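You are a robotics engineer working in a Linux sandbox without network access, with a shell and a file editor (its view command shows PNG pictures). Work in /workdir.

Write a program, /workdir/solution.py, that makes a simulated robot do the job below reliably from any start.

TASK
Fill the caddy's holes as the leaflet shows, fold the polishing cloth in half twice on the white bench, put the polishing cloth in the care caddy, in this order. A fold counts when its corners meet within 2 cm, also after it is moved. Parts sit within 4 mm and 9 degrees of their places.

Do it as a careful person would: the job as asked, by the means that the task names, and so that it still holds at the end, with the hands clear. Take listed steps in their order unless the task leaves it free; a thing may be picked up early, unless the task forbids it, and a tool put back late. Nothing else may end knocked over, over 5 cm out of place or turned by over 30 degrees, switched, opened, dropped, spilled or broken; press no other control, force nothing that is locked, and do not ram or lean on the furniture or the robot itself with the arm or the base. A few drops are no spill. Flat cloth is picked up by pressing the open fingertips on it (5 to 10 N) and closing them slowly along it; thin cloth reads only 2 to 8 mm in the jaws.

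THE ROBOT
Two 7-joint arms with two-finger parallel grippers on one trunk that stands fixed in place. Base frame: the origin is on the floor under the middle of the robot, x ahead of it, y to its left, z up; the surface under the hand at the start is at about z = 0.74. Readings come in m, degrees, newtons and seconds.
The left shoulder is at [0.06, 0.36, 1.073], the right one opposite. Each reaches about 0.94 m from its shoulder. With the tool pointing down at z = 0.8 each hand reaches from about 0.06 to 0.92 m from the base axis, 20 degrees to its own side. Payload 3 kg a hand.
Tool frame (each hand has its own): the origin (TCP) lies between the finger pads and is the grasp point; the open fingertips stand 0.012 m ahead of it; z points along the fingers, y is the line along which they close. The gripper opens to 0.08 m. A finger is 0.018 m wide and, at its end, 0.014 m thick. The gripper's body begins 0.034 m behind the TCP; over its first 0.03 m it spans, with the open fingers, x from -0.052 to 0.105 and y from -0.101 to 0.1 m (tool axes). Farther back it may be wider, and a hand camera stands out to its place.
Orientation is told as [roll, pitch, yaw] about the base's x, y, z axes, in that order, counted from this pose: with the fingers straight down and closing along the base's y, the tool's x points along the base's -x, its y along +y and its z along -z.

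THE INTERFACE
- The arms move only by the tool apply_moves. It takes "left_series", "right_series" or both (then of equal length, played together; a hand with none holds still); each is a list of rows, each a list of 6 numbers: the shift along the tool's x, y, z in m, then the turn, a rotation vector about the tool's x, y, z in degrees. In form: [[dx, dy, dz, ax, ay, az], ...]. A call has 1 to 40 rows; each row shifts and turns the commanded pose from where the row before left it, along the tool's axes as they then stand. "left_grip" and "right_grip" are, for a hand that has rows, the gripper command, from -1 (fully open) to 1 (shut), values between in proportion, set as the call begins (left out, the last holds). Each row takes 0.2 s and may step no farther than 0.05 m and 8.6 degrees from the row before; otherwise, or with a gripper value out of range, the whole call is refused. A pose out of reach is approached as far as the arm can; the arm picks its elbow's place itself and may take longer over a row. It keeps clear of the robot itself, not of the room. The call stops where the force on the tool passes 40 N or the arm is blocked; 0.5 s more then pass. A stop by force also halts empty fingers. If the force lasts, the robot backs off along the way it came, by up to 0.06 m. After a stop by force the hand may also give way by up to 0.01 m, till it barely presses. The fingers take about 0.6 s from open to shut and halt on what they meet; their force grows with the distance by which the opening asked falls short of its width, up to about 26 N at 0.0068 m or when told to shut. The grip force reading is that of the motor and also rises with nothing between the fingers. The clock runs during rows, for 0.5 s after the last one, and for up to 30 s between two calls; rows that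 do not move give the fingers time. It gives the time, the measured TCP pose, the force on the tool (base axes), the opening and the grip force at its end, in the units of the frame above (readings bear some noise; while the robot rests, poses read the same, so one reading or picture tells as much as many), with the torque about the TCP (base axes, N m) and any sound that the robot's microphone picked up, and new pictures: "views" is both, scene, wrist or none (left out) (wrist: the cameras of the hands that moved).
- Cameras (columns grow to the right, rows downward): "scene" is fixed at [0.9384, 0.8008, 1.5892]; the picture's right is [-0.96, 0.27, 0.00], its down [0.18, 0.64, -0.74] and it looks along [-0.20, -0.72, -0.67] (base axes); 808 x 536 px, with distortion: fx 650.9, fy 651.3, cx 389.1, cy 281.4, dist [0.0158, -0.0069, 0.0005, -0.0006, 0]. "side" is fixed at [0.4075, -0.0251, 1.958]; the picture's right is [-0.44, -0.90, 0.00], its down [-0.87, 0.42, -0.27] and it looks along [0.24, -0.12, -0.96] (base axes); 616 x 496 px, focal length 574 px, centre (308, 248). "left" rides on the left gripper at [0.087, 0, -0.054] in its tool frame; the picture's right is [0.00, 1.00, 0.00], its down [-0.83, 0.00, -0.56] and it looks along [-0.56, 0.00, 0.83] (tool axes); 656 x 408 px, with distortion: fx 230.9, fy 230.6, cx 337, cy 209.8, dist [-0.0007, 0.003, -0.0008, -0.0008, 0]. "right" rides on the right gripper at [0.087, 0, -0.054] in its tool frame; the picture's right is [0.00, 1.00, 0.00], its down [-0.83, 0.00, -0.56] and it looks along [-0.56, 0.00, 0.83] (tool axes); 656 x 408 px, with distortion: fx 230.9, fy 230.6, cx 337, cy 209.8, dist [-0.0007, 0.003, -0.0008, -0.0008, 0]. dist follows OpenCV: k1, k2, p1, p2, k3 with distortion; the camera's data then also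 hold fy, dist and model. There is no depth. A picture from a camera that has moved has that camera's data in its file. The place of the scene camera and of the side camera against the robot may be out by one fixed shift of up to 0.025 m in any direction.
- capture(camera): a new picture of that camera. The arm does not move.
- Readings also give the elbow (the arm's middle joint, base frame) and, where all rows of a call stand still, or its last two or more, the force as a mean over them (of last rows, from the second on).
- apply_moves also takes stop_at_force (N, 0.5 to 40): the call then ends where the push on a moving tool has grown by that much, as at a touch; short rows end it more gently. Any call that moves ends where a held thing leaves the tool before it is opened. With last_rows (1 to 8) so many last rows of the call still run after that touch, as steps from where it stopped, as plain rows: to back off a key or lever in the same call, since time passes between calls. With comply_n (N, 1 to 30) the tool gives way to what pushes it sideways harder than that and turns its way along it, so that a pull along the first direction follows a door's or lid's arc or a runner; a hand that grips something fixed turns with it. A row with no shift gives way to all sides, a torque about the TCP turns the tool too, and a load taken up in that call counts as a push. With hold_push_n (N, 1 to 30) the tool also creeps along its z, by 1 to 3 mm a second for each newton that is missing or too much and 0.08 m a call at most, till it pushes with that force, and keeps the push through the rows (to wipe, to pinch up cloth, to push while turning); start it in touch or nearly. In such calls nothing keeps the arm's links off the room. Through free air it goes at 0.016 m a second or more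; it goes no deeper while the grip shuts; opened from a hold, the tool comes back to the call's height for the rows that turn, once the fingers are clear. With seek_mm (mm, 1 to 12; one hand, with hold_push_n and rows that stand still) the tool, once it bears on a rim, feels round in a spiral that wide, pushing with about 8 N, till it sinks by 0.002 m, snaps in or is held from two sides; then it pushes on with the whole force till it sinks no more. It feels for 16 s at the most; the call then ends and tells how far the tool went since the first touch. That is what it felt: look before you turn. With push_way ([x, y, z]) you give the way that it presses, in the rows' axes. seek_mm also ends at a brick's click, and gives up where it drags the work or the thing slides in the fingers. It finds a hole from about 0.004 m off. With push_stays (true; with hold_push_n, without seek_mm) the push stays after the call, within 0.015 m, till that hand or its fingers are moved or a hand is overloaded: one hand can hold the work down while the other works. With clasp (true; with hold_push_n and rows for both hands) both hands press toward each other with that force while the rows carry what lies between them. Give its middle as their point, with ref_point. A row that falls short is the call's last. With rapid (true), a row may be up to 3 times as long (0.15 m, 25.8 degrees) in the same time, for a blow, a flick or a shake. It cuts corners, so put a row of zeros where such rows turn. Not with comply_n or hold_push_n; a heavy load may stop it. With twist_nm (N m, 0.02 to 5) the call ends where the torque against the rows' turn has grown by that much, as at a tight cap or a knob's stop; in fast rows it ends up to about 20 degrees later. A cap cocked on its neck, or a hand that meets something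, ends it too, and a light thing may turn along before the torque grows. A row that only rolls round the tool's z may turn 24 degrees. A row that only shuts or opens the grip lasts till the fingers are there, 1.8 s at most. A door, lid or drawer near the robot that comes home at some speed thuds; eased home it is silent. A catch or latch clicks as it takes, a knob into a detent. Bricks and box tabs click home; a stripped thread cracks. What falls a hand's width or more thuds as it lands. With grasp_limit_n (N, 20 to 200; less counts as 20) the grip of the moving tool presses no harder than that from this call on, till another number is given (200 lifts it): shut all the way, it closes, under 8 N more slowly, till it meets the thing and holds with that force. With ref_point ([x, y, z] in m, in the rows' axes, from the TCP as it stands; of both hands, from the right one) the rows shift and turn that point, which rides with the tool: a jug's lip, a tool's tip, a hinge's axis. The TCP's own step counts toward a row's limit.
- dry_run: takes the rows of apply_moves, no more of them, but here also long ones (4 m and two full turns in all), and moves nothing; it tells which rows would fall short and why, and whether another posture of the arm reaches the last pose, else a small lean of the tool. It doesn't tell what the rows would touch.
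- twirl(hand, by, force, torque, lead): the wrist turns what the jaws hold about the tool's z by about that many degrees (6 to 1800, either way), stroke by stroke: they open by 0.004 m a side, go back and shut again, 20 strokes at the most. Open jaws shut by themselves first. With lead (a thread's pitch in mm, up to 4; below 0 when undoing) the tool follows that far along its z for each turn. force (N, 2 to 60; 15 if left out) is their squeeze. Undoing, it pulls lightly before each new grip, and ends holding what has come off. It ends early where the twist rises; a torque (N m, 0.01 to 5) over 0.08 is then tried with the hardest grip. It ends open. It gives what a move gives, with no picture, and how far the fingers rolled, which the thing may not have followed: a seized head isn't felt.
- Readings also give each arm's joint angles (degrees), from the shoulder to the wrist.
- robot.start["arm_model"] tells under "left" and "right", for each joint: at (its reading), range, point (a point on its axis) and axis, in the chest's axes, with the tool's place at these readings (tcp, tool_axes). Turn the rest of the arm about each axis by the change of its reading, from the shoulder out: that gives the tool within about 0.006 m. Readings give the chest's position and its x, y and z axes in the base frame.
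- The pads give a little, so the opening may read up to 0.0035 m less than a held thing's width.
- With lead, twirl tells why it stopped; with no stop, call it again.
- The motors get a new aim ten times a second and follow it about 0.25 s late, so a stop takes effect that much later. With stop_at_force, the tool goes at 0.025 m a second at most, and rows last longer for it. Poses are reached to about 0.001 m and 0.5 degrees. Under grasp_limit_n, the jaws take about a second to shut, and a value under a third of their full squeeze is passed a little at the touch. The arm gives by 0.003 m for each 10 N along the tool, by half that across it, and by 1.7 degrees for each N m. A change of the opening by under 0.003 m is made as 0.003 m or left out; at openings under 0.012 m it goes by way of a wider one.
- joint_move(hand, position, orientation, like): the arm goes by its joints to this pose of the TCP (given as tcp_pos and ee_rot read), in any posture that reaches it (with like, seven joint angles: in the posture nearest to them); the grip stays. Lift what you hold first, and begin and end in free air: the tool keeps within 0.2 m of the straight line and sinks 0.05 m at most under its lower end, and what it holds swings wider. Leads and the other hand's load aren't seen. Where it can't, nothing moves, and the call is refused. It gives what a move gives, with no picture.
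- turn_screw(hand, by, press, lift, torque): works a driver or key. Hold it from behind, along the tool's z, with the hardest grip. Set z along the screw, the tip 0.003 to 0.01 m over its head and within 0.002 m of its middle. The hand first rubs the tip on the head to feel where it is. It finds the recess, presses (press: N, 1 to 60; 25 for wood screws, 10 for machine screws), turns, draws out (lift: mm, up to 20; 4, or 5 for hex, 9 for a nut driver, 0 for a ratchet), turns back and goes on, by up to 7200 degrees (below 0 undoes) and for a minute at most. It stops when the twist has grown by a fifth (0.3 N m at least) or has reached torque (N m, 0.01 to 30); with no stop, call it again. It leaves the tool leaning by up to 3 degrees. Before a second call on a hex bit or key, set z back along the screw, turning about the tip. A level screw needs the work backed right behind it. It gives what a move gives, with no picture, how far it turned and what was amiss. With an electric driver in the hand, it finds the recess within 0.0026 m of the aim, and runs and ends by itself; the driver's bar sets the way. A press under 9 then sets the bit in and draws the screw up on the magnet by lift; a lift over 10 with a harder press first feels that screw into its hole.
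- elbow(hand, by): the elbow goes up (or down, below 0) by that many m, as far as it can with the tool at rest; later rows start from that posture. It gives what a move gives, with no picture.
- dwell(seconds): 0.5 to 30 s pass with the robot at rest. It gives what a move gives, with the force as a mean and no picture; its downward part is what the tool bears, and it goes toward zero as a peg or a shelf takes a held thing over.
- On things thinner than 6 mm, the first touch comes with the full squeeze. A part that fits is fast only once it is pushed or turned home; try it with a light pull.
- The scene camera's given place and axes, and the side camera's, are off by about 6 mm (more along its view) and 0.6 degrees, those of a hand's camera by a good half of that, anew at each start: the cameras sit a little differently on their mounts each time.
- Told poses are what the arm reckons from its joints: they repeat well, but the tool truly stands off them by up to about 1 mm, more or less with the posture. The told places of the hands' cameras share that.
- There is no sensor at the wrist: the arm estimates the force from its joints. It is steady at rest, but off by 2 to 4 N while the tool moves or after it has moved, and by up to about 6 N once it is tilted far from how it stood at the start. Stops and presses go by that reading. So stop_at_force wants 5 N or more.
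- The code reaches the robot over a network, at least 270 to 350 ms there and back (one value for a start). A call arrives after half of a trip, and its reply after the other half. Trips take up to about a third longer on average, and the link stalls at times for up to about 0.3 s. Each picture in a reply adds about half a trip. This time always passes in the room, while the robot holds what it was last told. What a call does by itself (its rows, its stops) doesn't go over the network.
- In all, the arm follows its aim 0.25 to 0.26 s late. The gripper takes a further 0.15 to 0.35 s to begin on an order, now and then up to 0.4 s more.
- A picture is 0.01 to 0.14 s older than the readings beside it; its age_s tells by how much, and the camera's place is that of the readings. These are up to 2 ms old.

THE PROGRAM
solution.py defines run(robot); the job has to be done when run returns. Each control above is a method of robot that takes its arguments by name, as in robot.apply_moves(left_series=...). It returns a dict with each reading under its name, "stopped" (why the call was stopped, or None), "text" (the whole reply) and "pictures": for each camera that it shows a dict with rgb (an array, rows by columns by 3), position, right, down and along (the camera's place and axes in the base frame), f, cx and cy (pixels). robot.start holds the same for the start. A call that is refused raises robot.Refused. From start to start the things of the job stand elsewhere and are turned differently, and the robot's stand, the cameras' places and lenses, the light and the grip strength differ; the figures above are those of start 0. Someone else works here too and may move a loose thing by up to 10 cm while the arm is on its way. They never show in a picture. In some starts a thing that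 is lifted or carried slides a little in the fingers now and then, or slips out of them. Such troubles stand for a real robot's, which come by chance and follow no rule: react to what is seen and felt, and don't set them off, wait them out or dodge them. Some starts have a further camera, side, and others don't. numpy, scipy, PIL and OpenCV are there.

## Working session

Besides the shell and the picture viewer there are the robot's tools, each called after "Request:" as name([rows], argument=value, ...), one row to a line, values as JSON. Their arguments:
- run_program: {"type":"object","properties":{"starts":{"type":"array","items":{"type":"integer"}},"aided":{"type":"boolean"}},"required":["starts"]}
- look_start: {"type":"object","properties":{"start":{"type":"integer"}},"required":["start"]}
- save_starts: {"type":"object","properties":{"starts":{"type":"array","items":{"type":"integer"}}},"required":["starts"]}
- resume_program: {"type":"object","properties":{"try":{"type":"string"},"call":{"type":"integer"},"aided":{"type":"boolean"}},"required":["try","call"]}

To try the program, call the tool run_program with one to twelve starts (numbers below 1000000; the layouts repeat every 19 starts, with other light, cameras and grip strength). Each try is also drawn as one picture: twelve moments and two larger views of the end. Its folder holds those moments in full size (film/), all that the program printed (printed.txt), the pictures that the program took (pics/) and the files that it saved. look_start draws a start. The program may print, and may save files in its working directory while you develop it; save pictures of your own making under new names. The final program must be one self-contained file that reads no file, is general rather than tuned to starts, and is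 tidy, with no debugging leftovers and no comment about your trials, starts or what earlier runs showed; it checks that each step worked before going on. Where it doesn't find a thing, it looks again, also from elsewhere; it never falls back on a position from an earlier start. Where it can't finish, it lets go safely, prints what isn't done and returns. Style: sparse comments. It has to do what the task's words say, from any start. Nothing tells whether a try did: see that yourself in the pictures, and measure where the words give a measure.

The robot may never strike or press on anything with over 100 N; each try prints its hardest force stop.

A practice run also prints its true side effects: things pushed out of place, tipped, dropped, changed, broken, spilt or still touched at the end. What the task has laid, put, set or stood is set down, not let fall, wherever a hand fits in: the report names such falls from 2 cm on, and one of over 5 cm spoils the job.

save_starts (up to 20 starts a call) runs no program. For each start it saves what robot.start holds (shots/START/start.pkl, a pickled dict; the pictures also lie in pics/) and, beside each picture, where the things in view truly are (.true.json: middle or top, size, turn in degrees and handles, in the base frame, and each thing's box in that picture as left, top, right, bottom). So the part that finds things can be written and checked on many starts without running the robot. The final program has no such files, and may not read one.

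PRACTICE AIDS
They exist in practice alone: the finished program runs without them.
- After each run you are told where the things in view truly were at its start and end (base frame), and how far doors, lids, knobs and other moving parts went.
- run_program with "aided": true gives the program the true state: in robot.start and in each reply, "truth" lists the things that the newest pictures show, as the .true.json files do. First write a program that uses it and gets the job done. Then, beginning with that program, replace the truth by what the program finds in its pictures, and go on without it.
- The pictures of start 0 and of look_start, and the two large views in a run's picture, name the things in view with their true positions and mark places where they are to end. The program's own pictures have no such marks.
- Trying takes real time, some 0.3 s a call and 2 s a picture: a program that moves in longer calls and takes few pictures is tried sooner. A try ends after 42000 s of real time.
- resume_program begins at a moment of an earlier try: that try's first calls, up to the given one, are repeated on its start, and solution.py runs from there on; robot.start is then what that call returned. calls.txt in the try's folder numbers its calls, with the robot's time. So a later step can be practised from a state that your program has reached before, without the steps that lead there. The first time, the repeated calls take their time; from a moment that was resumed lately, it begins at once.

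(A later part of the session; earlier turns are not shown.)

```bash
cd /workdir && cat src/e_fill.py
```

```text
Stance = namedtuple("Stance", "score p R foot axis")
SLACK, CARRY = 0.015, 0.06
PROBES = [(0, 0), (2.5, 0), (-2.5, 0), (5, 0), (-5, 0), (0, 2.5), (0, -2.5), (3, 2.6), (-3, -2.6), (3, -2.6), (-3, 2.6)]


class Grip(namedtuple("Grip", "lean foot width roll")):
    """lean: of the hand when the part stands; foot: the part's, in tool axes; roll: of the hand round a lying part."""

    def load(self, name):
        return name, self.foot, Z @ ori(0, self.lean)


def upright(axis):
    return axis[2] > 0.99


def standing(axis):
    return axis[2] > 0.8


def tip_drop(lean):
    """How far the fingertips of a leaning hand reach below its grasp point."""
    return TIP * np.cos(np.radians(lean)) + 0.01 * np.sin(np.radians(abs(lean)))


def grips(name, axis):
    hold, width = np.divide(KINDS[name].hold, 1000)
    if standing(axis):
        return [Grip(lean, -Z * (hold + tip_drop(lean) - TIP) @ ori(0, lean), width, 0)
                for lean in (0, -12, 12, -24, 24, -36, 32, -48, 42, 52)]
    found = []
    for hold, width in [(hold, width)] + [(share * height(name), 2 * radius(name)) for share in (0.6, 0.42, 0.2)]:
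        for lean, roll in grid([-48, 48, -56, 58, -62, -70, -78, 75, -88, 88], [0, -9, 9, -17, 17]).reshape(-1, 2):
            depth = radius(name) - 0.001 - ((width + SLACK) / 2 + 0.014) * np.sin(np.radians(abs(roll)))
            if depth > (0.004 if abs(lean) >= 70 else 0.0055):
                short = max(0.0, tip_drop(90 - abs(lean)) - depth)
                found.append(Grip(lean, (X * short * np.sign(lean) - Z * hold) @ ori(0, lean), width, roll))
    return found


def stances(hand, foot, axis, grip, balls):
    """Hand poses that have the part at this pose, the roomiest first."""
    tilt = about(np.cross(Z, axis), np.degrees(np.arccos(axis[2])))
    near, found = balls[norm(balls[:, :3] - foot) < 0.35], []
    for yaw in np.arange(*yaw_range(hand, foot), 10) if standing(axis) else [bearing(axis) + 180 * (grip.lean < 0) + grip.roll]:
        R = tilt @ ori(yaw, grip.lean)
        p = foot - R @ grip.foot
        slack = min(ease(hand, p, R), ease(hand, p + Z * 0.1, R))
        gap = hand_gap(p, R, grip.width + SLACK, near) if slack > 0.002 else -1
        if gap > 0.001:
            crowding = 0.13 - norm(near[:, :3] - wrist_place(hand, p, R)).min(initial=0.13)
            found.append(Stance(min(gap, 0.018) + 2 * min(gap, 0.008) + 0.3 * (min(slack, 0.05) - crowding), p, R, foot, axis))
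    return sorted(found, key=lambda s: -s.score)


class Filler(Bench):
    """Puts the parts into the caddy's holes."""

    def free_spots(self, balls):
        spots = grid(np.arange(self.edge + 0.1, 0.72, 0.03), np.arange(-0.15, 0.26, 0.03), [BENCH]).reshape(-1, 3)
        room = norm(spots[:, None, :2] - balls[:, :2]).min(1)
        room[norm(spots[:, :2] - self.caddy[:2]) < 0.2] = 0
        return spots[np.argsort(0.1 * norm(spots - [0.6, 0, BENCH]) - np.minimum(room, 0.14))[:2]]

    def destinations(self, hand, name, grip, home):
        """Stances at the part's hole if it is to go home, or else at a free spot where it can be gripped anew."""
        balls = self.balls(name)
        found = stances(hand, hole_place(self.caddy, name, SOCKET), Z, grip, balls) if home else []
        if found:
            return found
        spots = self.free_spots(balls)
        goals = [(s, Z, 0.1) for s in spots if -grip.foot @ (Z @ ori(0, grip.lean)) > 0.4 * height(name)]
        if abs(grip.lean) > 45:
            goals += [(spots[0] + Z * radius(name) - heading(a) * 0.05, heading(a), 0.2) for a in (-60, -90, -120)]
        found = [s._replace(score=s.score - cost) for foot, axis, cost in goals for s in stances(hand, foot, axis, grip, balls)]
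        return sorted(found, key=lambda s: -s.score)

    def route(self, hand, stops):
        way, last = [], self.pose(hand)
        for p, R in stops:
            way += sweep(hand, (at(last[0], max(last[0][2], 0.95)), last[1]), (at(p, 0.95), R), 90) + [(p, R)]
            last = p, R
        return way

    def plan(self, name, home):
        """The hand, grip and stance that take the part from where it is, or None."""
        balls = self.balls(name)
        for hand in ("right", "left"):
            options = []
            for grip in grips(name, self.parts[name][1]):
                sources = stances(hand, *self.parts[name], grip, balls)
                for goal in self.destinations(hand, name, grip, home)[:12] if sources else []:
                    for source in sources:
                        turning = len(sweep(hand, source[1:3], goal[1:3], 30)) + len(sweep(hand, self.pose(hand), source[1:3], 30)) / 2
                        cost = 1e-4 * abs(grip.lean) + 8e-4 * abs(grip.roll) + 6e-4 * turning
                        options.append((source.score + goal.score - cost, grip, source, goal))
            options.sort(key=lambda o: -o[0])
            while options:
                _, grip, source, goal = options[0]
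                if self.reaches(hand, self.route(hand, [source[1:3], goal[1:3]])):
                    L('# plan', name, hand, grip.lean, 'roll', grip.roll, mm(norm(grip.foot)), round(source.score, 3), round(goal.score, 3), goal.foot)  #D
                    return hand, grip, source
                L('# no reach', hand, grip.lean)  #D
                bad = 2 if not self.reaches(hand, self.route(hand, [source[1:3]])) else 3
                options = [o for o in options if o[1].lean != grip.lean or angle_between(o[bad].R, options[0][bad].R) > 25]
        return None

    def pick(self, name, hand, grip, stance, sure):
        """Grip the part; tell whether it was there and is held. sure: it has just been searched for."""
        p, R, up = stance.p, stance.R, stance.axis if standing(stance.axis) else Z
        DBG.tag = 'hover ' + name  #D
        self.park("left" if hand == "right" else "right")
        if not self.travel(hand, p + up * max(0.895 - p[2], 0.06), R, grip=grip.width + SLACK, views="wrist"):
            return False
        foot, _, quality = refine_part([self.view(hand)], name, stance.foot, stance.axis)
        DBG.part('hover', name, foot, _, quality)  #D
        off = norm(foot - stance.foot)
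        if quality < (0.15 if sure else 0.3) or (off > (0.003 if hand == "right" else 0.008) and not sure):
            return False
        if hand == "right" and upright(stance.axis) and off < 0.003:
            p = p + (foot - stance.foot) / 2
        DBG.tag = 'down ' + name  #D
        if self.go(hand, p, R, step=0.02, stop_at_force=12) or self.go(hand, p, R, step=0.005, stop_at_force=8):
            self.rest([hand], 1, grip=0.0)
            if abs(self.width(hand) - grip.width + 0.001) < 0.005:
                DBG.tag = 'carry ' + name  #D
                self.shift([hand], up * 0.035, step=0.012)
                return True
            self.rest([hand], 1, grip=grip.width + SLACK)
        self.shift([hand], up * 0.08, step=0.02)
        return False

    def holds(self, hand):
        return self.width(hand) > 0.008 and "left the tool" not in (self.reading["stopped"] or "")

    def hover(self, hand, goal, load):
        """Hold the part low beside its hole, on the tray's side if may be, so that the camera sees both."""
        name, R = load[0], goal.R
        spots = [goal.p + Z * CARRY]
        if goal.foot[2] == SOCKET and hand == "right":
            rim = at(goal.foot, RIM) + heading(np.arange(0, 360, 30)) * (KINDS[name].hole[1] / 1000 + 0.004)
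            balls, span = self.balls(name), np.arange(-0.075, 0.08, 0.015)
            shifts = grid(span, span, [CARRY, 0.08, 0.1, 0.12]).reshape(-1, 3)
            costs = shifts[:, 2] + 0.4 * norm((goal.foot + shifts - self.tray())[:, :2]) + 0.3 * norm(shifts[:, :2])
            for p in goal.p + shifts[costs.argsort()]:
                fingers = [[*(p + R[:, 1] * side), 0.018] for side in (-0.018, 0.018)]
                hiding = np.vstack([balls[balls[:, 2] > RIM], part_balls(name, p + R @ load[1], R @ load[2]), fingers])
                if in_sight(p, R, rim, hiding) and ease(hand, p, R) > 0.008 and clear(p, R, load, balls):
                    spots.insert(0, p)
                    break
            L('# spot', mm(spots[0] - goal.p), len(spots))  #D
        DBG.drop(self, hand, name, spots[0], R, load)  #D
        return any(self.holds(hand) and self.travel(hand, p, R, load, views="wrist") for p in spots)

    def carry(self, hand, name, grip, home, play):
        """Bring the part over its destination; return the stance there, or None, and the grip as it now is.

        play: the swing in the fingers, in degrees, that is put down to the picture.
        """
        DBG.tag = 'carry ' + name  #D
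        for attempt in range(6):
            if not self.holds(hand):
                break
            load = grip.load(name)
            goals = sorted(self.destinations(hand, name, grip, home)[:12], key=lambda s: 6e-4 * len(sweep(hand, self.pose(hand), s[1:3], 30)) - s.score)
            goal = next((s for s in goals if self.reaches(hand, self.route(hand, [s[1:3]]))), None)
            if goal is None:
                break
            if not self.hover(hand, goal, load) or not self.holds(hand):
                continue
            view = self.view(hand)
            p, R = view.tool
            foot, axis = held_pose(view, name, p + R @ load[1], R @ load[2])
            DBG.part('held %s' % (DBG.held,), name, foot, axis, 0)  #D
            swing = np.degrees(np.arcsin(np.cross(R @ load[2], axis) @ R[:, 1]))
            if abs(swing) > play * (1 + attempt / 2):
                grip = grip._replace(lean=grip.lean + swing, foot=(foot - p) @ R)
                continue
            slid = (p + R @ load[1] - foot) @ axis
            if slid > 0.007:
                goal = goal._replace(p=goal.p + goal.axis * slid)
            if goal.foot[2] != SOCKET or hand == "left":
                return goal, grip
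            before = self.caddy
            if not self.find_caddy([view]):
                self.shift([hand], Z * 0.06)
                views = self.look_at(hole_place(self.caddy, name), load, 1.03)
                self.find_caddy(views) or self.find_caddy(views, rough_caddy(views, [n for n in KINDS if n not in self.seated], before))
                if attempt < 1 or norm(self.caddy[:2] - before[:2]) > 0.008:
                    continue
            hole = hole_place(self.caddy, name, SOCKET)
            DBG.hole(name, hole)  #D
            return goal._replace(p=goal.p + hole - goal.foot, foot=hole), grip
        return None, grip

    def sink(self, hand, p, R, lowest):
        """Lower the held part toward p till it bears on something; return the height left over p."""
        for _ in range(3):
            self.follow({hand: [(at(p, lowest + z), R) for z in np.linspace(0.006, 0, 7)]}, step=0.003, stop_at_force=6)
            left = self.pose(hand)[0][2] - p[2]
            if not 0.004 < left < RIM - SOCKET - 0.005 or not self.holds(hand):
                break
        return left

    def set_down(self, hand, name, goal, grip):
        """Lower the part into its hole, feeling round the rim for it, or onto the bench."""
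        DBG.tag = 'in'  #D
        rim = RIM - SOCKET if goal.foot[2] == SOCKET else 0.01
        ahead, start = unit(np.cross(goal.R[:, 1], Z)), rim + 0.005
        lowest = min(goal.p[2], (goal.foot - goal.R @ grip.foot)[2]) - 0.004
        self.travel(hand, goal.p + Z * (rim + 0.025), goal.R, grip.load(name))
        for a, b in PROBES:
            if not self.holds(hand):
                return False
            aim = goal.p + (ahead * a + goal.R[:, 1] * b) / 1000
            if self.pose(hand)[0][2] < aim[2] + start:
                self.go(hand, at(self.pose(hand)[0], aim[2] + start), goal.R)
            self.go(hand, aim + Z * start, goal.R, step=0.005, stop_at_force=8)
            left = self.sink(hand, aim, goal.R, lowest)
            L('# probe', a, b, mm(left))  #D
            if left < start - 0.014 or goal.foot[2] != SOCKET:
                return self.holds(hand)
            start = max(start, left + 0.006)
        return False

    def move(self, name, hand, grip, stance, home, sure):
        """Take the part to its hole or a free spot, and find out where it has ended."""
        spot = stance.foot
        if self.pick(name, hand, grip, stance, sure):
            del self.parts[name]
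            for turn in range(4):
                goal, grip = self.carry(hand, name, grip, home and turn < 2, 10 if upright(stance.axis) and not turn else 3)
                if not self.holds(hand) or (goal and self.set_down(hand, name, goal, grip)):
                    break
            else:
                raise Trouble(f"the {name} could not be set down")
            spot, placed = self.pose(hand)[0], self.holds(hand)
            DBG.tag = 'up ' + name  #D
            self.rest([hand], 1, grip=grip.width + SLACK)
            self.go(hand, at(spot, max(0.91, spot[2] + 0.03)), self.pose(hand)[1], step=0.025, views="wrist")
            if placed:
                self.parts[name], spot = (goal.foot, goal.axis), goal.foot
                if spot[2] == SOCKET and refine_part([self.view(hand)], name, spot, Z, 0.002)[2] > 0.22:
                    return
        self.search(name, spot)

    def rolls(self, name):
        """Sideways shifts of a lying part that meet nothing and end where it can be gripped."""
        foot, axis = self.parts[name]
        balls, own = self.balls(name), part_balls(name, foot, axis)
        balls = balls[balls[:, 2] < foot[2] + 0.035]
        for way in sorted(np.outer([-1, 1], unit(np.cross(Z, axis))), key=lambda w: w @ (foot - [0.6, -0.05, 0])):
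            shifts = np.outer(np.arange(0, 0.12, 0.01), way)
            gaps = np.array([(norm((own[:, None, :3] + s - balls[:, :3])[..., :2]) - own[:, 3:] - balls[:, 3]).min() for s in shifts])
            free = np.minimum.accumulate((gaps > min(gaps[0], 0.003) - 0.003) & (own[:, 0].min() + shifts[:, 0] > self.edge + 0.02))
            for shift in shifts[free][2::2]:
                self.parts[name] = foot + shift, axis
                plan = self.plan(name, True)
                self.parts[name] = foot, axis
                if plan:
                    yield shift
                    break

    def nudge(self, name):
        """Roll a lying part clear with the shut fingers, from behind or else from above; tell whether it was tried."""
        foot, axis = self.parts[name]
        r, middle = radius(name), foot + axis * 0.42 * height(name)
        for shift in self.rolls(name):
            way, options = unit(shift), []
            for back, rise in ((r + 0.013, -r / 2), (r + 0.024, -r / 2), (0.002, r + 0.004), (-0.004, r + 0.004)):
                stroke = way * min(2 * r, 0.028) if rise > 0 else shift + way * (back - r - 0.005)
                for turn, lean in grid([0, 180, -25, 25, 155, 205], np.arange(-45, 46, 15)).reshape(-1, 2):
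                    R = ori(bearing(way) + turn, lean)
                    p = middle - way * back - at(R[:, 2], 0) * TIP + Z * (rise + tip_drop(lean))
                    gap = min(hand_gap(p, R, 0, self.balls()), hand_gap(p + stroke, R, 0, self.balls(name)))
                    cost = 0.1 * (rise > 0) + 2e-4 * (abs(lean) + abs(wrap(2 * turn))) - min(gap, 0.008)
                    options += [(cost + 0.02 * (h == "left"), h, p, R, stroke, rise > 0) for h in HANDS
                                if gap > 0.0005 and min(ease(h, p + Z * z, R) for z in (0, 0.1)) > 0.002]
            for _, hand, p, R, stroke, above in sorted(options, key=lambda o: o[0])[:10]:
                if not self.reaches(hand, self.route(hand, [(p, R), (p + stroke, R)])):
                    continue
                DBG.tag = 'nudge ' + name; L('# nudge', name, hand, mm(shift), mm(stroke), above, np.round(R[:, 2], 2))  #D
                self.park("left" if hand == "right" else "right")
                if self.travel(hand, p + Z * 0.08, R, grip=0.0) and self.go(hand, p, R, step=0.01, stop_at_force=8):
                    if above:
                        self.rest([hand], 5, hold_push_n=5)
                    self.shift([hand], stroke, step=0.004, **({"hold_push_n": 5} if above else {"stop_at_force": 10}))
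                self.shift([hand], Z * 0.08, step=0.02)
                self.rest([hand], 1, grip=0.08)
                self.search(name, middle + stroke)
                return True
        return False

    def stow(self, name):
        """Seat the part; where it lies awkwardly or others stand in the hand's way, make room first."""
        for attempt in range(14):
            foot, axis = self.parts[name]
            if upright(axis) and norm((foot - hole_place(self.caddy, name))[:2]) < 0.004:
                del self.parts[name]
                self.seated.append(name)
                return
            if abs(self.reading["right_joint angles"][2]) > 35:
                self.posture("right", *ELBOW_UP)
            middle = foot + axis * height(name) / 2
            gaps = {n: norm((self.parts[n][0] - middle)[:2]) for n in self.parts if n != name}
            for other in [name] + sorted((n for n in gaps if gaps[n] < 0.16), key=gaps.get):
                plan = self.plan(other, other == name)
                if plan:
                    self.move(other, *plan, other == name, other == name and attempt > 0)
                if plan or (other == name and not standing(axis) and self.nudge(name)):
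                    break
            else:
                raise Trouble(f"no way was found to grip the {name}")
        raise Trouble(f"the {name} could not be stowed")

    def fill(self):
        self.survey()
        for name in KINDS:
            self.stow(name)
            DBG.part('seated %.0f' % self.reading['clock'], name, hole_place(self.caddy, name, SOCKET), Z, 0)  #D
        DBG.tag = 'filled'  #D
        views = self.look_at((self.caddy + self.holder) * [0.5, 0.5, 0], z=1.04)
        self.renew(views)
        for name in KINDS:
            hole = hole_place(self.caddy, name, SOCKET)
            if refine_part(views, name, hole, Z)[2] < 0.29:
                L('# note not seated', name)  #D
                self.seated.remove(name)
                self.search(name, hole)
                self.stow(name)
```

```bash
cd /workdir && cat src/f_cloth.py src/z_run.py dev/dbg.py
```

```text
# Fingertip paths as advance and height in m, then the share of the scooping roll.
LAY = [(0, 0.135), (0.02, 0.118), (0.045, 0.098), (0.07, 0.075), (0.095, 0.05), (0.118, 0.026), (0.135, 0.012), (0.145, 0.008)]
PEEL = [(0.001, 0.012, 0.6), (0.003, 0.03, 0.15), (0.007, 0.058, 0), (0.02, 0.095, 0), (0.042, 0.122, 0), (0.07, 0.133, 0)]
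ARC = [(-0.111, 0.116), (-0.08, 0.1), (-0.058, 0.081), (-0.038, 0.06), (-0.022, 0.039), (-0.01, 0.019), (-0.003, 0.006), (0, 0)]
HANG = [(0.005, 0.025, 0.9), (0.02, 0.06, 0.7), (0.05, 0.1, 0.4), (0.07, 0.135, 0.15), (0.08, 0.17, 0), (0.08, 0.29, 0)]
DRAPE = [(-0.148, 0.128), (-0.118, 0.118), (-0.088, 0.102), (-0.063, 0.082), (-0.04, 0.056), (-0.023, 0.03), (-0.011, 0.01), (0, 0)]
SIDE, LAYER = 0.302, 0.0009
ROLL, LEAN = 25, 5
OVERHANG, GAP = 0.019, 0.007
INSET, SPAN, LAND, ASIDE = 0.016, 0.114, 0.012, 0.03
# The weave's middle line lies this far ahead of the middles of the cloth's wavy left and right edge.
WEAVE = (0.0033, -0.0007)
SHORT = 0.012


def by_tips(p, R):
    return p - TIP * R[:, 2], R


def astride(middle, yaw, half=0.131):
    """Both hands back to back on a line, the left one toward that bearing."""
    return {"left": by_tips(middle + heading(yaw) * half, ori(yaw - 180)), "right": by_tips(middle - heading(yaw) * half, ori(yaw))}


def sideways(hand, roll=0.0, lean=0.0):
    """Jaws closing along x with the camera outward; a roll tips the fingers away from the robot."""
    return about(Y, -ROLL * roll) @ ori(90 if hand == "right" else -90, lean)


def measures(c, length, width, within):
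    """Whether the corners span a rectangle of that size."""
    sides = np.sort(norm(c - np.roll(c, 1, 0)))
    return abs(sides - [width, width, length, length]).max() < within


class Folder(Filler):
    """Folds the cloth and lays it in the caddy's tray."""

    def together(self, stands, **options):
        self.follow({h: [s[h] for s in stands] for h in stands[0]}, **options)
        return not self.reading["stopped"] and all(self.near(h, goal, 0.012) for h, goal in stands[-1].items())

    def has_cloth(self, hands, layers):
        return all(self.width(h) > (layers - 0.6) * LAYER for h in hands)

    def release(self, hands, opening=0.04):
        DBG.tag = 'loose'  #D
        self.rest(hands, 3, grip=opening)
        self.shift(hands, Z * 0.14, step=0.02)

    def see_cloth(self, yaw=90, z=1.0, level=FLAT):
        """The cloth's border from above."""
        for _ in range(5):
            if self.cloth is None:
                self.cloth = rough_cloth(self.look(SURVEY + [((0.55, 0.15, 1.05), 60)]))
                continue
            view = self.look([(at(self.cloth + heading(yaw) * 0.02, z), yaw)], lean=-20)[0]
            border, area = outline(view, self.cloth, level)
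            before, self.cloth = self.cloth, border.mean(0) if area > 0.008 else None
            if self.cloth is not None and norm(self.cloth - before) < 0.04:
                return border
        raise Trouble("the cloth was not found")

    def drag(self, p, yaw, to, turn=0.0):
        """Press the right hand's open fingertips on the cloth and slide it."""
        DBG.tag = 'drag'  #D
        self.travel("right", p + Z * 0.06, ori(yaw), grip=0.08)
        self.go("right", p + Z * (TIP + 0.008), ori(yaw), step=0.02)
        self.rest(["right"], 5, hold_push_n=5)
        z = self.pose("right")[0][2]
        way = [(at(q, z), ori(yaw + turn)) for q in (p + 0.3 * (to - p), to + unit(to - p) * 0.0015)]
        self.follow({"right": way}, step=0.008, turn=4, hold_push_n=5)
        self.shift(["right"], Z * 0.08, step=0.02)
        self.cloth = at(to, FLAT) + about(Z, turn) @ at(self.cloth - p, 0)

    def lift_middle(self):
        """Pinch both ends of the flat cloth's middle line and lift it; return that line's middle and bearing."""
        for _ in range(6):
            DBG.tag = 'flat'  #D
            border = self.see_cloth(180, 1.04)
            c = corners(border, 0)
            DBG.cloth('flat', c)  #D
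            if not measures(c, SIDE, SIDE, 0.04):
                raise Trouble("the cloth does not lie flat")
            left, right = ((c[i] + c[3 - i]) / 2 + unit(c[3 - i] - c[i]) * WEAVE[i] for i in (0, 1))
            middle, yaw = (left + right) / 2, bearing(left - right)
            lack = 0.012 - ease("right", *astride(middle, yaw)["right"])
            if lack > 0:
                spot = c[1] + unit(middle - c[1]) * 0.075
                self.drag(spot, yaw + 45, spot + unit(c[1] - middle) * (lack + 0.015))
                continue
            for hand in ("right", "left"):
                self.posture(hand, *ELBOW_OUT[hand])
            DBG.tag = 'pinch'  #D
            for hand in ("right", "left"):
                self.travel(hand, *astride(at(middle, 0.9), yaw, 0.14)[hand], grip=0.04)
            self.together([astride(middle + Z * 0.05, yaw)] * 3, views="wrist")
            if unmoved(self.view("right"), border) and self.together([astride(middle + Z * 0.001, yaw)], step=0.02):
                for count, opening in ((3, None), (1, 0.028), (1, 0.016), (4, 0.0)):
                    self.rest(HANDS, count, grip=opening, hold_push_n=7)
                L('# held', mm([self.width(h) for h in HANDS]))  #D
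                way = [astride(middle + Z * z, yaw) for z in (0.015, 0.04, 0.075, 0.11, 0.145, 0.16)]
                if max(map(self.width, HANDS)) < 3.3 * LAYER and self.has_cloth(HANDS, 2):
                    DBG.tag = 'hoist'  #D
                    if self.together(way) and self.has_cloth(HANDS, 2):
                        return middle, yaw
                    self.together([astride(middle + Z * 0.008, yaw)], step=0.02)
            L('# pinch again')  #D
            self.release(HANDS, 0.05)
        raise Trouble("the cloth could not be pinched")

    def lane(self):
        """y of the strip's fold: clear of the other things and within the left arm's reach."""
        balls = self.balls()
        balls = balls[(balls[:, 0] < self.edge + 0.38) & (balls[:, 2] > BENCH)]
        y = (balls[:, 1] + balls[:, 3] + np.where(balls[:, 2] > HOLDER_TOP, 0.12, 0.043)).max(initial=-0.05)
        while ease("left", *astride(np.array([self.edge + 0.135, y, FLAT]), 0)["left"]) < 0.02 and y < 0.2:
            y += 0.005
        return y

    def first_fold(self):
        """Lift the middle line and lay the doubled cloth down with one end over the bench's edge."""
        middle, yaw = self.lift_middle()
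        hem = np.array([self.edge - OVERHANG + 0.152, self.lane() + 0.155, FLAT])
        way = [astride(middle + (hem + Y * 0.02 - middle) * u + Z * 0.16, yaw * (1 - u)) for u in np.linspace(0, 1, 14)[1:]]
        turned = self.together(way + way[-1:] * 3)
        DBG.tag = 'lay'  #D
        if not (turned and self.together([astride(hem - Y * u + Z * z, 0) for u, z in LAY])):
            raise Trouble("the doubled cloth could not be laid down")
        self.release(HANDS, 0.05)
        (left, _), (right, _) = self.pose("left"), self.pose("right")
        DBG.tag = 'apart'  #D
        self.together([{"left": (left + a, ori(turn - 180)), "right": (right + b, ori(turn))} for a, b, turn in (
            ([0, 0.08, 0.02], [0, -0.04, 0.06], 10), ([-0.02, 0.2, 0.05], [0.04, -0.06, 0.08], 50), ([-0.06, 0.28, 0.08], [0.1, -0.06, 0.1], 90))])
        self.cloth = hem - Y * 0.08

    def overhang(self, border, y):
        return self.edge - border[abs(border[:, 1] - y) < 0.008, 0].min(initial=1)

    def scoop(self, spots, lean, layers):
        """Slip a finger under the cloth where it overhangs the bench's edge, at a y for each hand, and close on it."""
        def stand(out, z, roll=1.0, opening=0.08):
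            turns = {h: sideways(h, roll, lean) for h in spots}
            return {h: by_tips(np.array([self.edge - GAP - out, spots[h], FLAT + z]) + R[:, 1] * np.sign(R[0, 1]) * opening / 2, R)
                    for h, R in turns.items()}

        for hand in spots:
            self.posture(hand, *ELBOW_OUT[hand])
        DBG.tag = 'to scoop'  #D
        ahead = np.clip(self.edge - 0.49, -0.08, 0)
        way = [stand(ahead, 0.16, 0), stand(0.75 * ahead, 0.08, 0), stand(0, 0.03, 0.3), stand(0.028, 0.015, 0.7), stand(0.024, -0.021)]
        ready = self.together(way, step=0.025, turn=5)
        DBG.tag = 'scoop'  #D
        if ready and self.together([stand(0.001, -0.021), stand(0, 0.003)], step=0.005):
            for opening in (0.062, 0.044, 0.026):
                self.together([stand(0, 0.003, 1, opening)], step=0.004, grip=opening)
            self.rest(spots, 1, grip=0.013)
            self.rest(spots, 3, grip=0.0)
            DBG.peek(self, spots)  #D
            L('# scooped', mm([self.width(h) for h in spots]))  #D
            if self.has_cloth(spots, layers):
                return True
            self.rest(spots, 3, grip=0.02)
            self.together([stand(0.03, 0.015, 0.7, 0.02)], step=0.006)
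        self.together(way[2::-1], step=0.02, grip=0.08)
        return False

    def second_fold(self):
        """Take the strip's near corners and lay them on the far ones."""
        for attempt in range(8):
            DBG.tag = 'strip'  #D
            border = self.see_cloth()
            c = corners(border, 0)
            DBG.cloth('strip', c)  #D
            if not measures(c, SIDE, SIDE / 2, 0.03):
                raise Trouble("the first fold did not come out even")
            skew, y = bearing(c[2] + c[3] - c[0] - c[1]), c[0, 1] - INSET
            # The raised loop along the fold looks longer from above than it is.
            over, inner = self.overhang(border, y), self.overhang(border, y - SPAN) - 0.006
            L('# over', mm([over, inner]), 'skew %.1f' % skew, 'edge err', mm(self.edge - DBG.edge()))  #D
            if abs(skew) > 4 or max(abs(over - OVERHANG), 0.65 * abs(inner - OVERHANG)) > 0.0045 + 0.0005 * attempt:
                length = 0.6 * over + 0.4 * inner + self.cloth[0] - self.edge if abs(skew) <= 4 else SIDE / 2
                goal = [self.edge - OVERHANG + length, np.clip(self.cloth[1], self.lane() + 0.07, self.lane() + 0.09), FLAT]
                self.drag(self.cloth, 90 + skew, np.array(goal), -skew * (abs(skew) > 2))
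            elif self.scoop({"right": y - SPAN, "left": y}, LEAN, 2):
                break
        else:
            raise Trouble("the strip's corners could not be gripped")

        def stand(p, roll=0.0):
            return {h: by_tips(p - Y * SPAN * (h == "right"), sideways(h, roll, LEAN)) for h in HANDS}

        start, pull = np.array([self.edge - GAP, y, FLAT]), 0.0
        DBG.cloth('scooped', origin=start)  #D
        while ease("right", *stand(start + X * (0.265 - pull))["right"]) < 0.015 and pull < 0.08:
            pull += 0.005
        DBG.tag = 'lift'  #D
        way = [stand(start + X * (u - pull * z / 0.133) + Z * z, roll) for u, z, roll in PEEL]
        lifted = self.together(way + way[-1:] * 2, step=0.02, views="wrist")
        border, area = outline(self.view("right"), start + X * 0.2)
        if not (lifted and area and self.has_cloth(HANDS, 2)):
            raise Trouble("the strip's corners could not be lifted")
        far = corner(border, 45)
        DBG.cloth('lifted %.3f' % pull, origin=far)  #D
        end = far - X * (over - GAP + SHORT) - Y * (INSET + 0.001) + Z * LAND
        DBG.tag = 'arc'  #D
        self.together([stand(end + X * u + Z * z) for u, z in ARC], step=0.02)
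        DBG.peek(self, HANDS)  #D
        DBG.cloth('landed', origin=far)  #D
        self.release(HANDS)
        self.cloth = far - [0.075, 0.075, 0]

    def take_square(self):
        """Turn the square's loose edges to the robot, slide them over the bench's edge and grip them."""
        DBG.tag = 'square'  #D
        c = corners(self.see_cloth(z=0.95), 0)
        DBG.cloth('square', c)  #D
        if not measures(c, SIDE / 2, SIDE / 2, 0.03):
            raise Trouble("the second fold did not come out even")
        yaw = bearing(c[3] - c[0])
        spot = (c[0] + c[3]) / 2 + heading(yaw - 90) * 0.045
        self.drag(spot, yaw + 90, np.array([self.edge + 0.041 - OVERHANG, self.lane() + 0.085, FLAT]), 90 - yaw)
        misses = 0
        for attempt in range(12):
            DBG.tag = 'edge'  #D
            border = self.see_cloth(z=0.95)
            c = corners(border, 0)
            middle, skew = (c[0] + c[1]) / 2, bearing(c[0] - c[1]) - 90
            over = self.overhang(border, middle[1] + ASIDE)
            DBG.cloth('edge %.1f skew %.1f' % (over * 1000, skew), origin=np.array([self.edge, middle[1] + ASIDE, FLAT]))  #D
            excess = over - OVERHANG - 0.002 * min(misses + 1, 3)
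            if abs(excess) > 0.003 + 0.0003 * attempt or abs(skew) > 10:
                spot = middle + heading(skew) * max(0.045, 0.03 + over)
                self.drag(spot, 180 + skew, spot + X * excess, -skew * (abs(skew) > 10))
            elif self.scoop({"right": middle[1] + ASIDE}, 0, 4 if misses < 3 else 3):
                return np.array([self.edge - GAP, middle[1] + ASIDE, FLAT + 0.003]), over - GAP
            else:
                misses += 1
        raise Trouble("the folded cloth could not be gripped")

    def lay_in_tray(self):
        tips, flap = self.take_square()
        DBG.cloth('scooped4', origin=tips)  #D
        DBG.tag = 'hang'  #D
        self.follow({"right": [by_tips(tips + X * u + Z * z, sideways("right", roll)) for u, z, roll in HANG]}, step=0.025)
        DBG.tag = 'carry'  #D
        yaw = self.caddy[2] % 180
        views = self.look([(at(self.caddy, 1.05) - heading(yaw) * 0.06, yaw)], ())
        DBG.cloth('hung')  #D
        if rough_caddy(views, [], self.caddy) is not self.caddy:
            L('# note caddy doubted')  #D
            self.renew(self.look_at(at(self.caddy, 0), (), 1.05))
        middle, yaw = self.tray(), self.caddy[2] % 180
        R = ori(yaw)
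        end = middle + R[:, 1] * (0.06 - flap) + heading(yaw) * 0.55 * ASIDE + Z * LAND
        way = [by_tips(end + R[:, 1] * u + Z * z, R) for u, z in DRAPE]
        DBG.tag = 'tray'  #D
        if not (self.travel("right", at(way[0][0], 1.04), R, ()) and self.has_cloth(["right"], 3)):
            raise Trouble("the folded cloth could not be carried to the caddy")
        self.follow({"right": [(at(way[0][0], 0.93), R)] * 3 + way}, step=0.02)
        DBG.peek(self, ['right']); DBG.cloth('down')  #D
        self.release(["right"])
        self.cloth = middle
        for _ in range(4):
            DBG.tag = 'end'  #D
            border = self.see_cloth(z=0.97, level=TRAY + 0.005)
            local = (border - middle) @ about(Z, yaw)[:, :2]
            DBG.cloth('END %s %s %s' % (mm(local.min(0)), mm(local.max(0)), round(wrap(yaw - self.caddy[2]))))  #D
            if (abs(local) < TRAY_HALF).all():
                return
            off = about(Z, yaw)[:, :2] @ (local.min(0) + local.max(0)) / 2
            spot = middle + heading(yaw) * 0.02 + Z * 0.005
            if norm(off) < 0.004 or norm(off) > 0.07:
                break
            self.drag(spot + off, yaw, spot)
        raise Trouble("the cloth does not lie wholly in the caddy's tray")


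def withdraw(job):
    """Lower whatever is still held till it bears on something, let go and take the hands away."""
    hands = [h for h in HANDS if job.asked[h] == 0]
    if hands:
        job.shift(hands, Z * min(0.0, 0.765 - min(job.pose(h)[0][2] for h in hands)), step=0.01, stop_at_force=6)
        job.release(hands, 0.05)
    for hand in HANDS:
        job.park(hand)


def run(robot):
    job = Folder(robot)
    steps = [("fill the caddy's holes", job.fill), ("fold the cloth once", job.first_fold),
             ("fold the cloth a second time", job.second_fold), ("put the cloth in the caddy", job.lay_in_tray)]
    steps = DBG.begin(job, steps)  #D
    for i, (_, step) in enumerate(steps):
        try:
            step()
        except (Trouble, robot.Refused) as trouble:
            L('!! crash', traceback.format_exc())  #D
            print(f"Stopped: {trouble}. Not done: {'; '.join(name for name, _ in steps[i:])}.")
            break
    withdraw(job)
    L('## clock', job.reading['clock'])  #D


import os, pickle, time, traceback  #D
np.set_printoptions(precision=4, suppress=True, linewidth=200)  #D
def L(*a): print(*a, file=open('log.txt', 'a'))  #D
def mm(v): return np.round(np.asarray(v) * 1000, 1).tolist()  #D
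class DBG:  #D
    T = {}; rec = []; tag = ''  #D
    @staticmethod  #D
    def see(r):  #D
        for t in r.get('truth') or []: DBG.T[t['name'] + ('T' if 'top' in t else '')] = t  #D
        if r.get('pictures'):  #D
            DBG.rec.append({'tag': DBG.tag, 'truth': dict(DBG.T), 'seen': [t['name'] for t in r.get('truth') or []], 'pics': {c: {k: v for k, v in p.items() if k != 'rgb'} for c, p in r['pictures'].items()}, **{k: v for k, v in r.items() if k.startswith(('left_', 'right_'))}})  #D
            pickle.dump(DBG.rec, open('rec.pkl', 'wb'))  #D
    @staticmethod  #D
    def call(r, rows):  #D
        DBG.see(r)  #D
        for h in rows: L(' ', DBG.tag, h[0], r[h + '_tcp_pos'], r[h + '_ee_rot'], 'F', r[h + '_contact_force'], 'w', r[h + '_grip_width'], r['clock'], 'J', np.round(r[h + '_joint angles']).astype(int).tolist(), '!! ' + r['stopped'] if r['stopped'] else '', [l for l in r['text'].split('\n') if 'sound' in l or 'heard' in l] or '')  #D
    @staticmethod  #D
    def true(name): return next(t for n, t in DBG.T.items() if all(w in n for w in name.split()) and ('holder' in name or 'holder' not in n) and 'centre' in t)  #D
    @staticmethod  #D
    def part(tag, name, foot, axis, q):  #D
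        try: t = DBG.true(name); e = mm(foot + axis * height(name) / 2 - t['centre']), t['tilt']  #D
        except Exception: e = foot  #D
        L('#', tag, name, e, None if axis is None else round(axis[2], 2), round(q, 2))  #D
    @staticmethod  #D
    def hole(name, p):  #D
        if DBG.T: t = DBG.true('caddy'); L('# hole', name, mm((p - hole_place((*t['centre'][:2], t['yaw'] + 90), name))[:2]))  #D
    @staticmethod  #D
    def place(name, p):  #D
        if DBG.T and p is not None: t = DBG.true(name); p = mm(p[:2] - t['centre'][:2]), round((p[2] - t['yaw']) % 180 - 90, 1)  #D
        L('# place', DBG.tag, name, p, round(float(DBG.box), 2))  #D
    @staticmethod  #D
    def edge(): return DBG.T['white benchT']['top'][0] - .35 if DBG.T else 0  #D
    @staticmethod  #D
    def cloth(tag, seen=None, origin=None):  #D
        mi = lambda v: str(np.round(np.asarray(v) * 1000).astype(int).tolist()).replace(' ', '')  #D
        T = DBG.T.get('polishing cloth')  #D
        if not T: return L('##', tag, '' if seen is None else mi(seen[:, :2]))  #D
        C = np.array(T['own_corners']); D = max(norm(a - c) for a in C for c in C)  #D
        if tag == 'flat': return L('## flat', mi((seen - C)[:, :2]))  #D
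        if tag == 'strip': return L('## strip near', mi(C[[1, 2]] - seen[0]), 'far', mi(C[[0, 3]] - seen[3]), 'over', mi(DBG.edge() - C[[1, 2], 0]), 'seen', mi((seen - seen[0])[1:, :2]), mi(seen[0, 1]))  #D
        L('##', tag, mi(C - (at(C[3], .741) if origin is None else origin)), T['top_z'], T['lies_open'], 'D', mi(D))  #D
    @staticmethod  #D
    def peek(job, hands):  #D
        if DBG.T: job.rest(hands, 1, views='wrist')  #D
    @staticmethod  #D
    def begin(job, steps):  #D
        no = int(os.getcwd().split('start')[-1]); V = VAR[no % len(VAR)]; globals().update(V); L(V)  #D
        DBG.tag = 'start'; DBG.see(job.robot.start); DBG.tag = 'survey'  #D
        if not CLOTH: return steps[:1]  #D
        return steps if PARTS else [('look', job.survey)] + steps[1:]  #D
    @staticmethod  #D
    def drop(job, hand, name, p, R, load):  #D
        if name not in DROP: return  #D
        share = DROP.pop(name); here, B = job.pose(hand); q = at(here + (p - here) * share, p[2]); rng = np.random.default_rng(int(q[0] * 1e5))  #D
        while not clear(q, B, load, job.balls(name)): q = q + Z * 0.01  #D
        job.travel(hand, q, B, load); B = about(heading(rng.uniform(0, 360)), 24) @ B; job.go(hand, q, B)  #D
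        job.rest([hand], 1, grip=0.06); job.shift([hand], Z * 0.08); job.rest([hand], 1, grip=0.0); L('# DROPPED', name, q)  #D
```

```bash
cd /workdir && cat dev/case.py dev/relocate.py dev/ed.py; cat dev/rep.py
```

```text
# case.py RUN:START:name[:k] ... rebuild the job at the k-th search for that part, then plan
import sys,time; sys.path.insert(0,'/workdir/dev')
from mc import *; from tags import pics; import cv2
def view(j,x):
    P=dict(x['pics']['right']); P['rgb']=cv2.imread(f"{x['dir']}/pics/{x['no']}_right.png")[...,::-1]; j.reading={**x,'pictures':{'right':P}}; return j.view('right')
def case(arg):
    run,s,key,*k=arg.split(':'); name=next(n for n in m.KINDS if n.startswith(key)); r=pics(run,s); j=m.Filler(F(int(s))); m.L=lambda *a:None
    V=[view(j,x) for x in r[:6]]; j.find_caddy(V,m.rough_caddy(V,m.KINDS),True); j.leaflet=m.find_leaflet(V); j.edge=m.find_edge(V,0.)
    I=[];i=0
    while i<len(r)-2:
        if all(x['tag']=='search '+name and 'right' in x['pics'] for x in r[i:i+3]) and np.ptp([x['right_tcp_pos'][1] for x in r[i:i+3]])<.15 and np.ptp([x['right_tcp_pos'][2] for x in r[i:i+3]])<.03: I.append(i); i+=3
        else: i+=1
    i=I[min(int(k[0]),len(I)-1) if k else min(1,len(I)-1)]; m.DBG.T=r[0]['truth']; h=m.DBG.true('marker holder'); j.holder=np.r_[h['centre'][:2],h['yaw']+90]; m.DBG.T=r[i+2]['truth']
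    for n in m.KINDS:
        t=m.DBG.true(n)
        if n!=name and t['tilt']<5:
            if m.norm(np.array(t['centre'][:2])-m.hole_place(j.caddy,n)[:2])<.005: j.seated.append(n)
            else: j.parts[n]=(np.array(t['centre'])-m.Z*m.height(n)/2,m.Z)
    V=[view(j,x) for x in r[i:i+3]]; c=np.mean([x['right_tcp_pos'] for x in r[i:i+3]],0); m.L=lambda *a:print('   ',*a); t=m.DBG.true(name)
    print(arg,i,t['centre'],t['tilt'],'local',((t['centre']-m.at(j.caddy,0))@m.about(m.Z,j.caddy[2]))[:2].round(3),'holder',m.DBG.true('marker holder')['centre'],j.holder.round(3))
    j.locate(V,(c[0]-.2,c[0]+.2,c[1]-.2,c[1]+.2),[name]); j.follow=j.play=j.search=j.park=lambda *a,**k:True
    return j,name,V
if __name__=='__main__':
    ims=[]
    for arg in sys.argv[1:]:
        j,name,V=case(arg)
        if name in j.parts:
            pl=j.plan(name,True)
            if pl: print('    p',pl[2].p)
            else: print('    nudge',j.nudge(name))
        v=V[1]; im=np.uint8(np.clip(v.rgb[...,::-1]*170,0,255)).copy(); uv=v.project(np.array(m.DBG.true(name)['centre'])).astype(int); x0,y0=np.clip(uv[0]-110,0,436),np.clip(uv[1]-80,0,248)
        im=cv2.resize(im[y0:y0+160,x0:x0+220],None,fx=2,fy=2,interpolation=cv2.INTER_CUBIC); cv2.putText(im,arg,(5,20),0,.6,(0,255,255),2); ims.append(im)
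    from mont import tile; cv2.imwrite('/workdir/v/case.png',tile(ims,4,440,320))
# relocate.py RUN START : re-run locate on every recorded triple of search views, against the truth
import sys,time; sys.path.insert(0,'/workdir/dev')
from mc import *; from tags import pics; import cv2
m.L=lambda *a:print('   ',*a)
def view(j,x):
    P=dict(x['pics']['right']); P['rgb']=cv2.imread(f"{x['dir']}/pics/{x['no']}_right.png")[...,::-1]; j.reading={**x,'pictures':{'right':P}}; return j.view('right')
for arg in sys.argv[1:]:
    run,s,*names=arg.split(':'); r=pics(run,s); j=m.Filler(F(int(s))); V=[view(j,x) for x in r[:6]]; j.find_caddy(V,m.rough_caddy(V,m.KINDS),True); j.leaflet=m.find_leaflet(V)
    i=0; done=0
    while i<len(r)-2 and done<3:
        if all(x['tag'].startswith('search') and 'right' in x['pics'] for x in r[i:i+3]):
            m.DBG.T=r[i+2]['truth']; c=np.mean([x['right_tcp_pos'] for x in r[i:i+3]],0); V=[view(j,x) for x in r[i:i+3]]
            if np.ptp([x['right_tcp_pos'][1] for x in r[i:i+3]])<.15 and (not names or any(n in r[i]['tag'] for n in names)):
                print(arg,i,r[i]['tag']); t=time.time(); j.parts={}; done+=1
                j.locate(V,(c[0]-.2,c[0]+.2,c[1]-.2,c[1]+.2),[n for n in m.KINDS if (any(k in n for k in names) if names else n in r[i]['tag'])]); print('    %.1fs'%(time.time()-t))
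            i+=3
        else: i+=1
def sub(f, a, b):
    f='/workdir/'+f; s=open(f).read(); assert s.count(a)==1,(f,a,s.count(a)); open(f,'w').write(s.replace(a,b))
# rep.py RUN [starts]: short report; stops after the second "short"/stall
import sys,glob,re
run=sys.argv[1]; W=int(sys.argv[2]) if len(sys.argv)>2 else 150
for d in [f'/workdir/runs/{run}_start{s}' for s in sys.argv[3:]] or sorted(glob.glob(f'/workdir/runs/{run}_start*')):
    L=open(d+'/log.txt').read().split('\n'); n=int(d.split('start')[-1]); print('==',n,'L%d'%(n%19),L[0][:W] if L[0].startswith('{') else ''); bad=0; probes=0
    for i,l in enumerate(L):
        if l.startswith('# probe'): probes+= not re.search(r' 0 0 ',l)
        if l.startswith('!! crash'): print('CRASH',[x.strip()[:120] for x in L[i:i+30] if re.match(r'\S*(Trouble|Error|Refused)',x)][:1],[x.strip()[-30:] for x in L[i:i+14] if 'File' in x][-1:],'probes',probes)
        elif l.startswith('!! short') or ('!! stopped' in l and 'changed by' not in l):
            bad+=1
            if bad<3: print(l[:W] if l[0]=='!' else ' '.join(l.split()[:2])+l[l.index(' w '):][:W])
        elif bad<3 and (l.startswith(('##','# over','# scooped','# pinch','# note')) or re.match(r'# held \[\S+, \S+\]$',l)): print(l[:W].lstrip('# '))
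```

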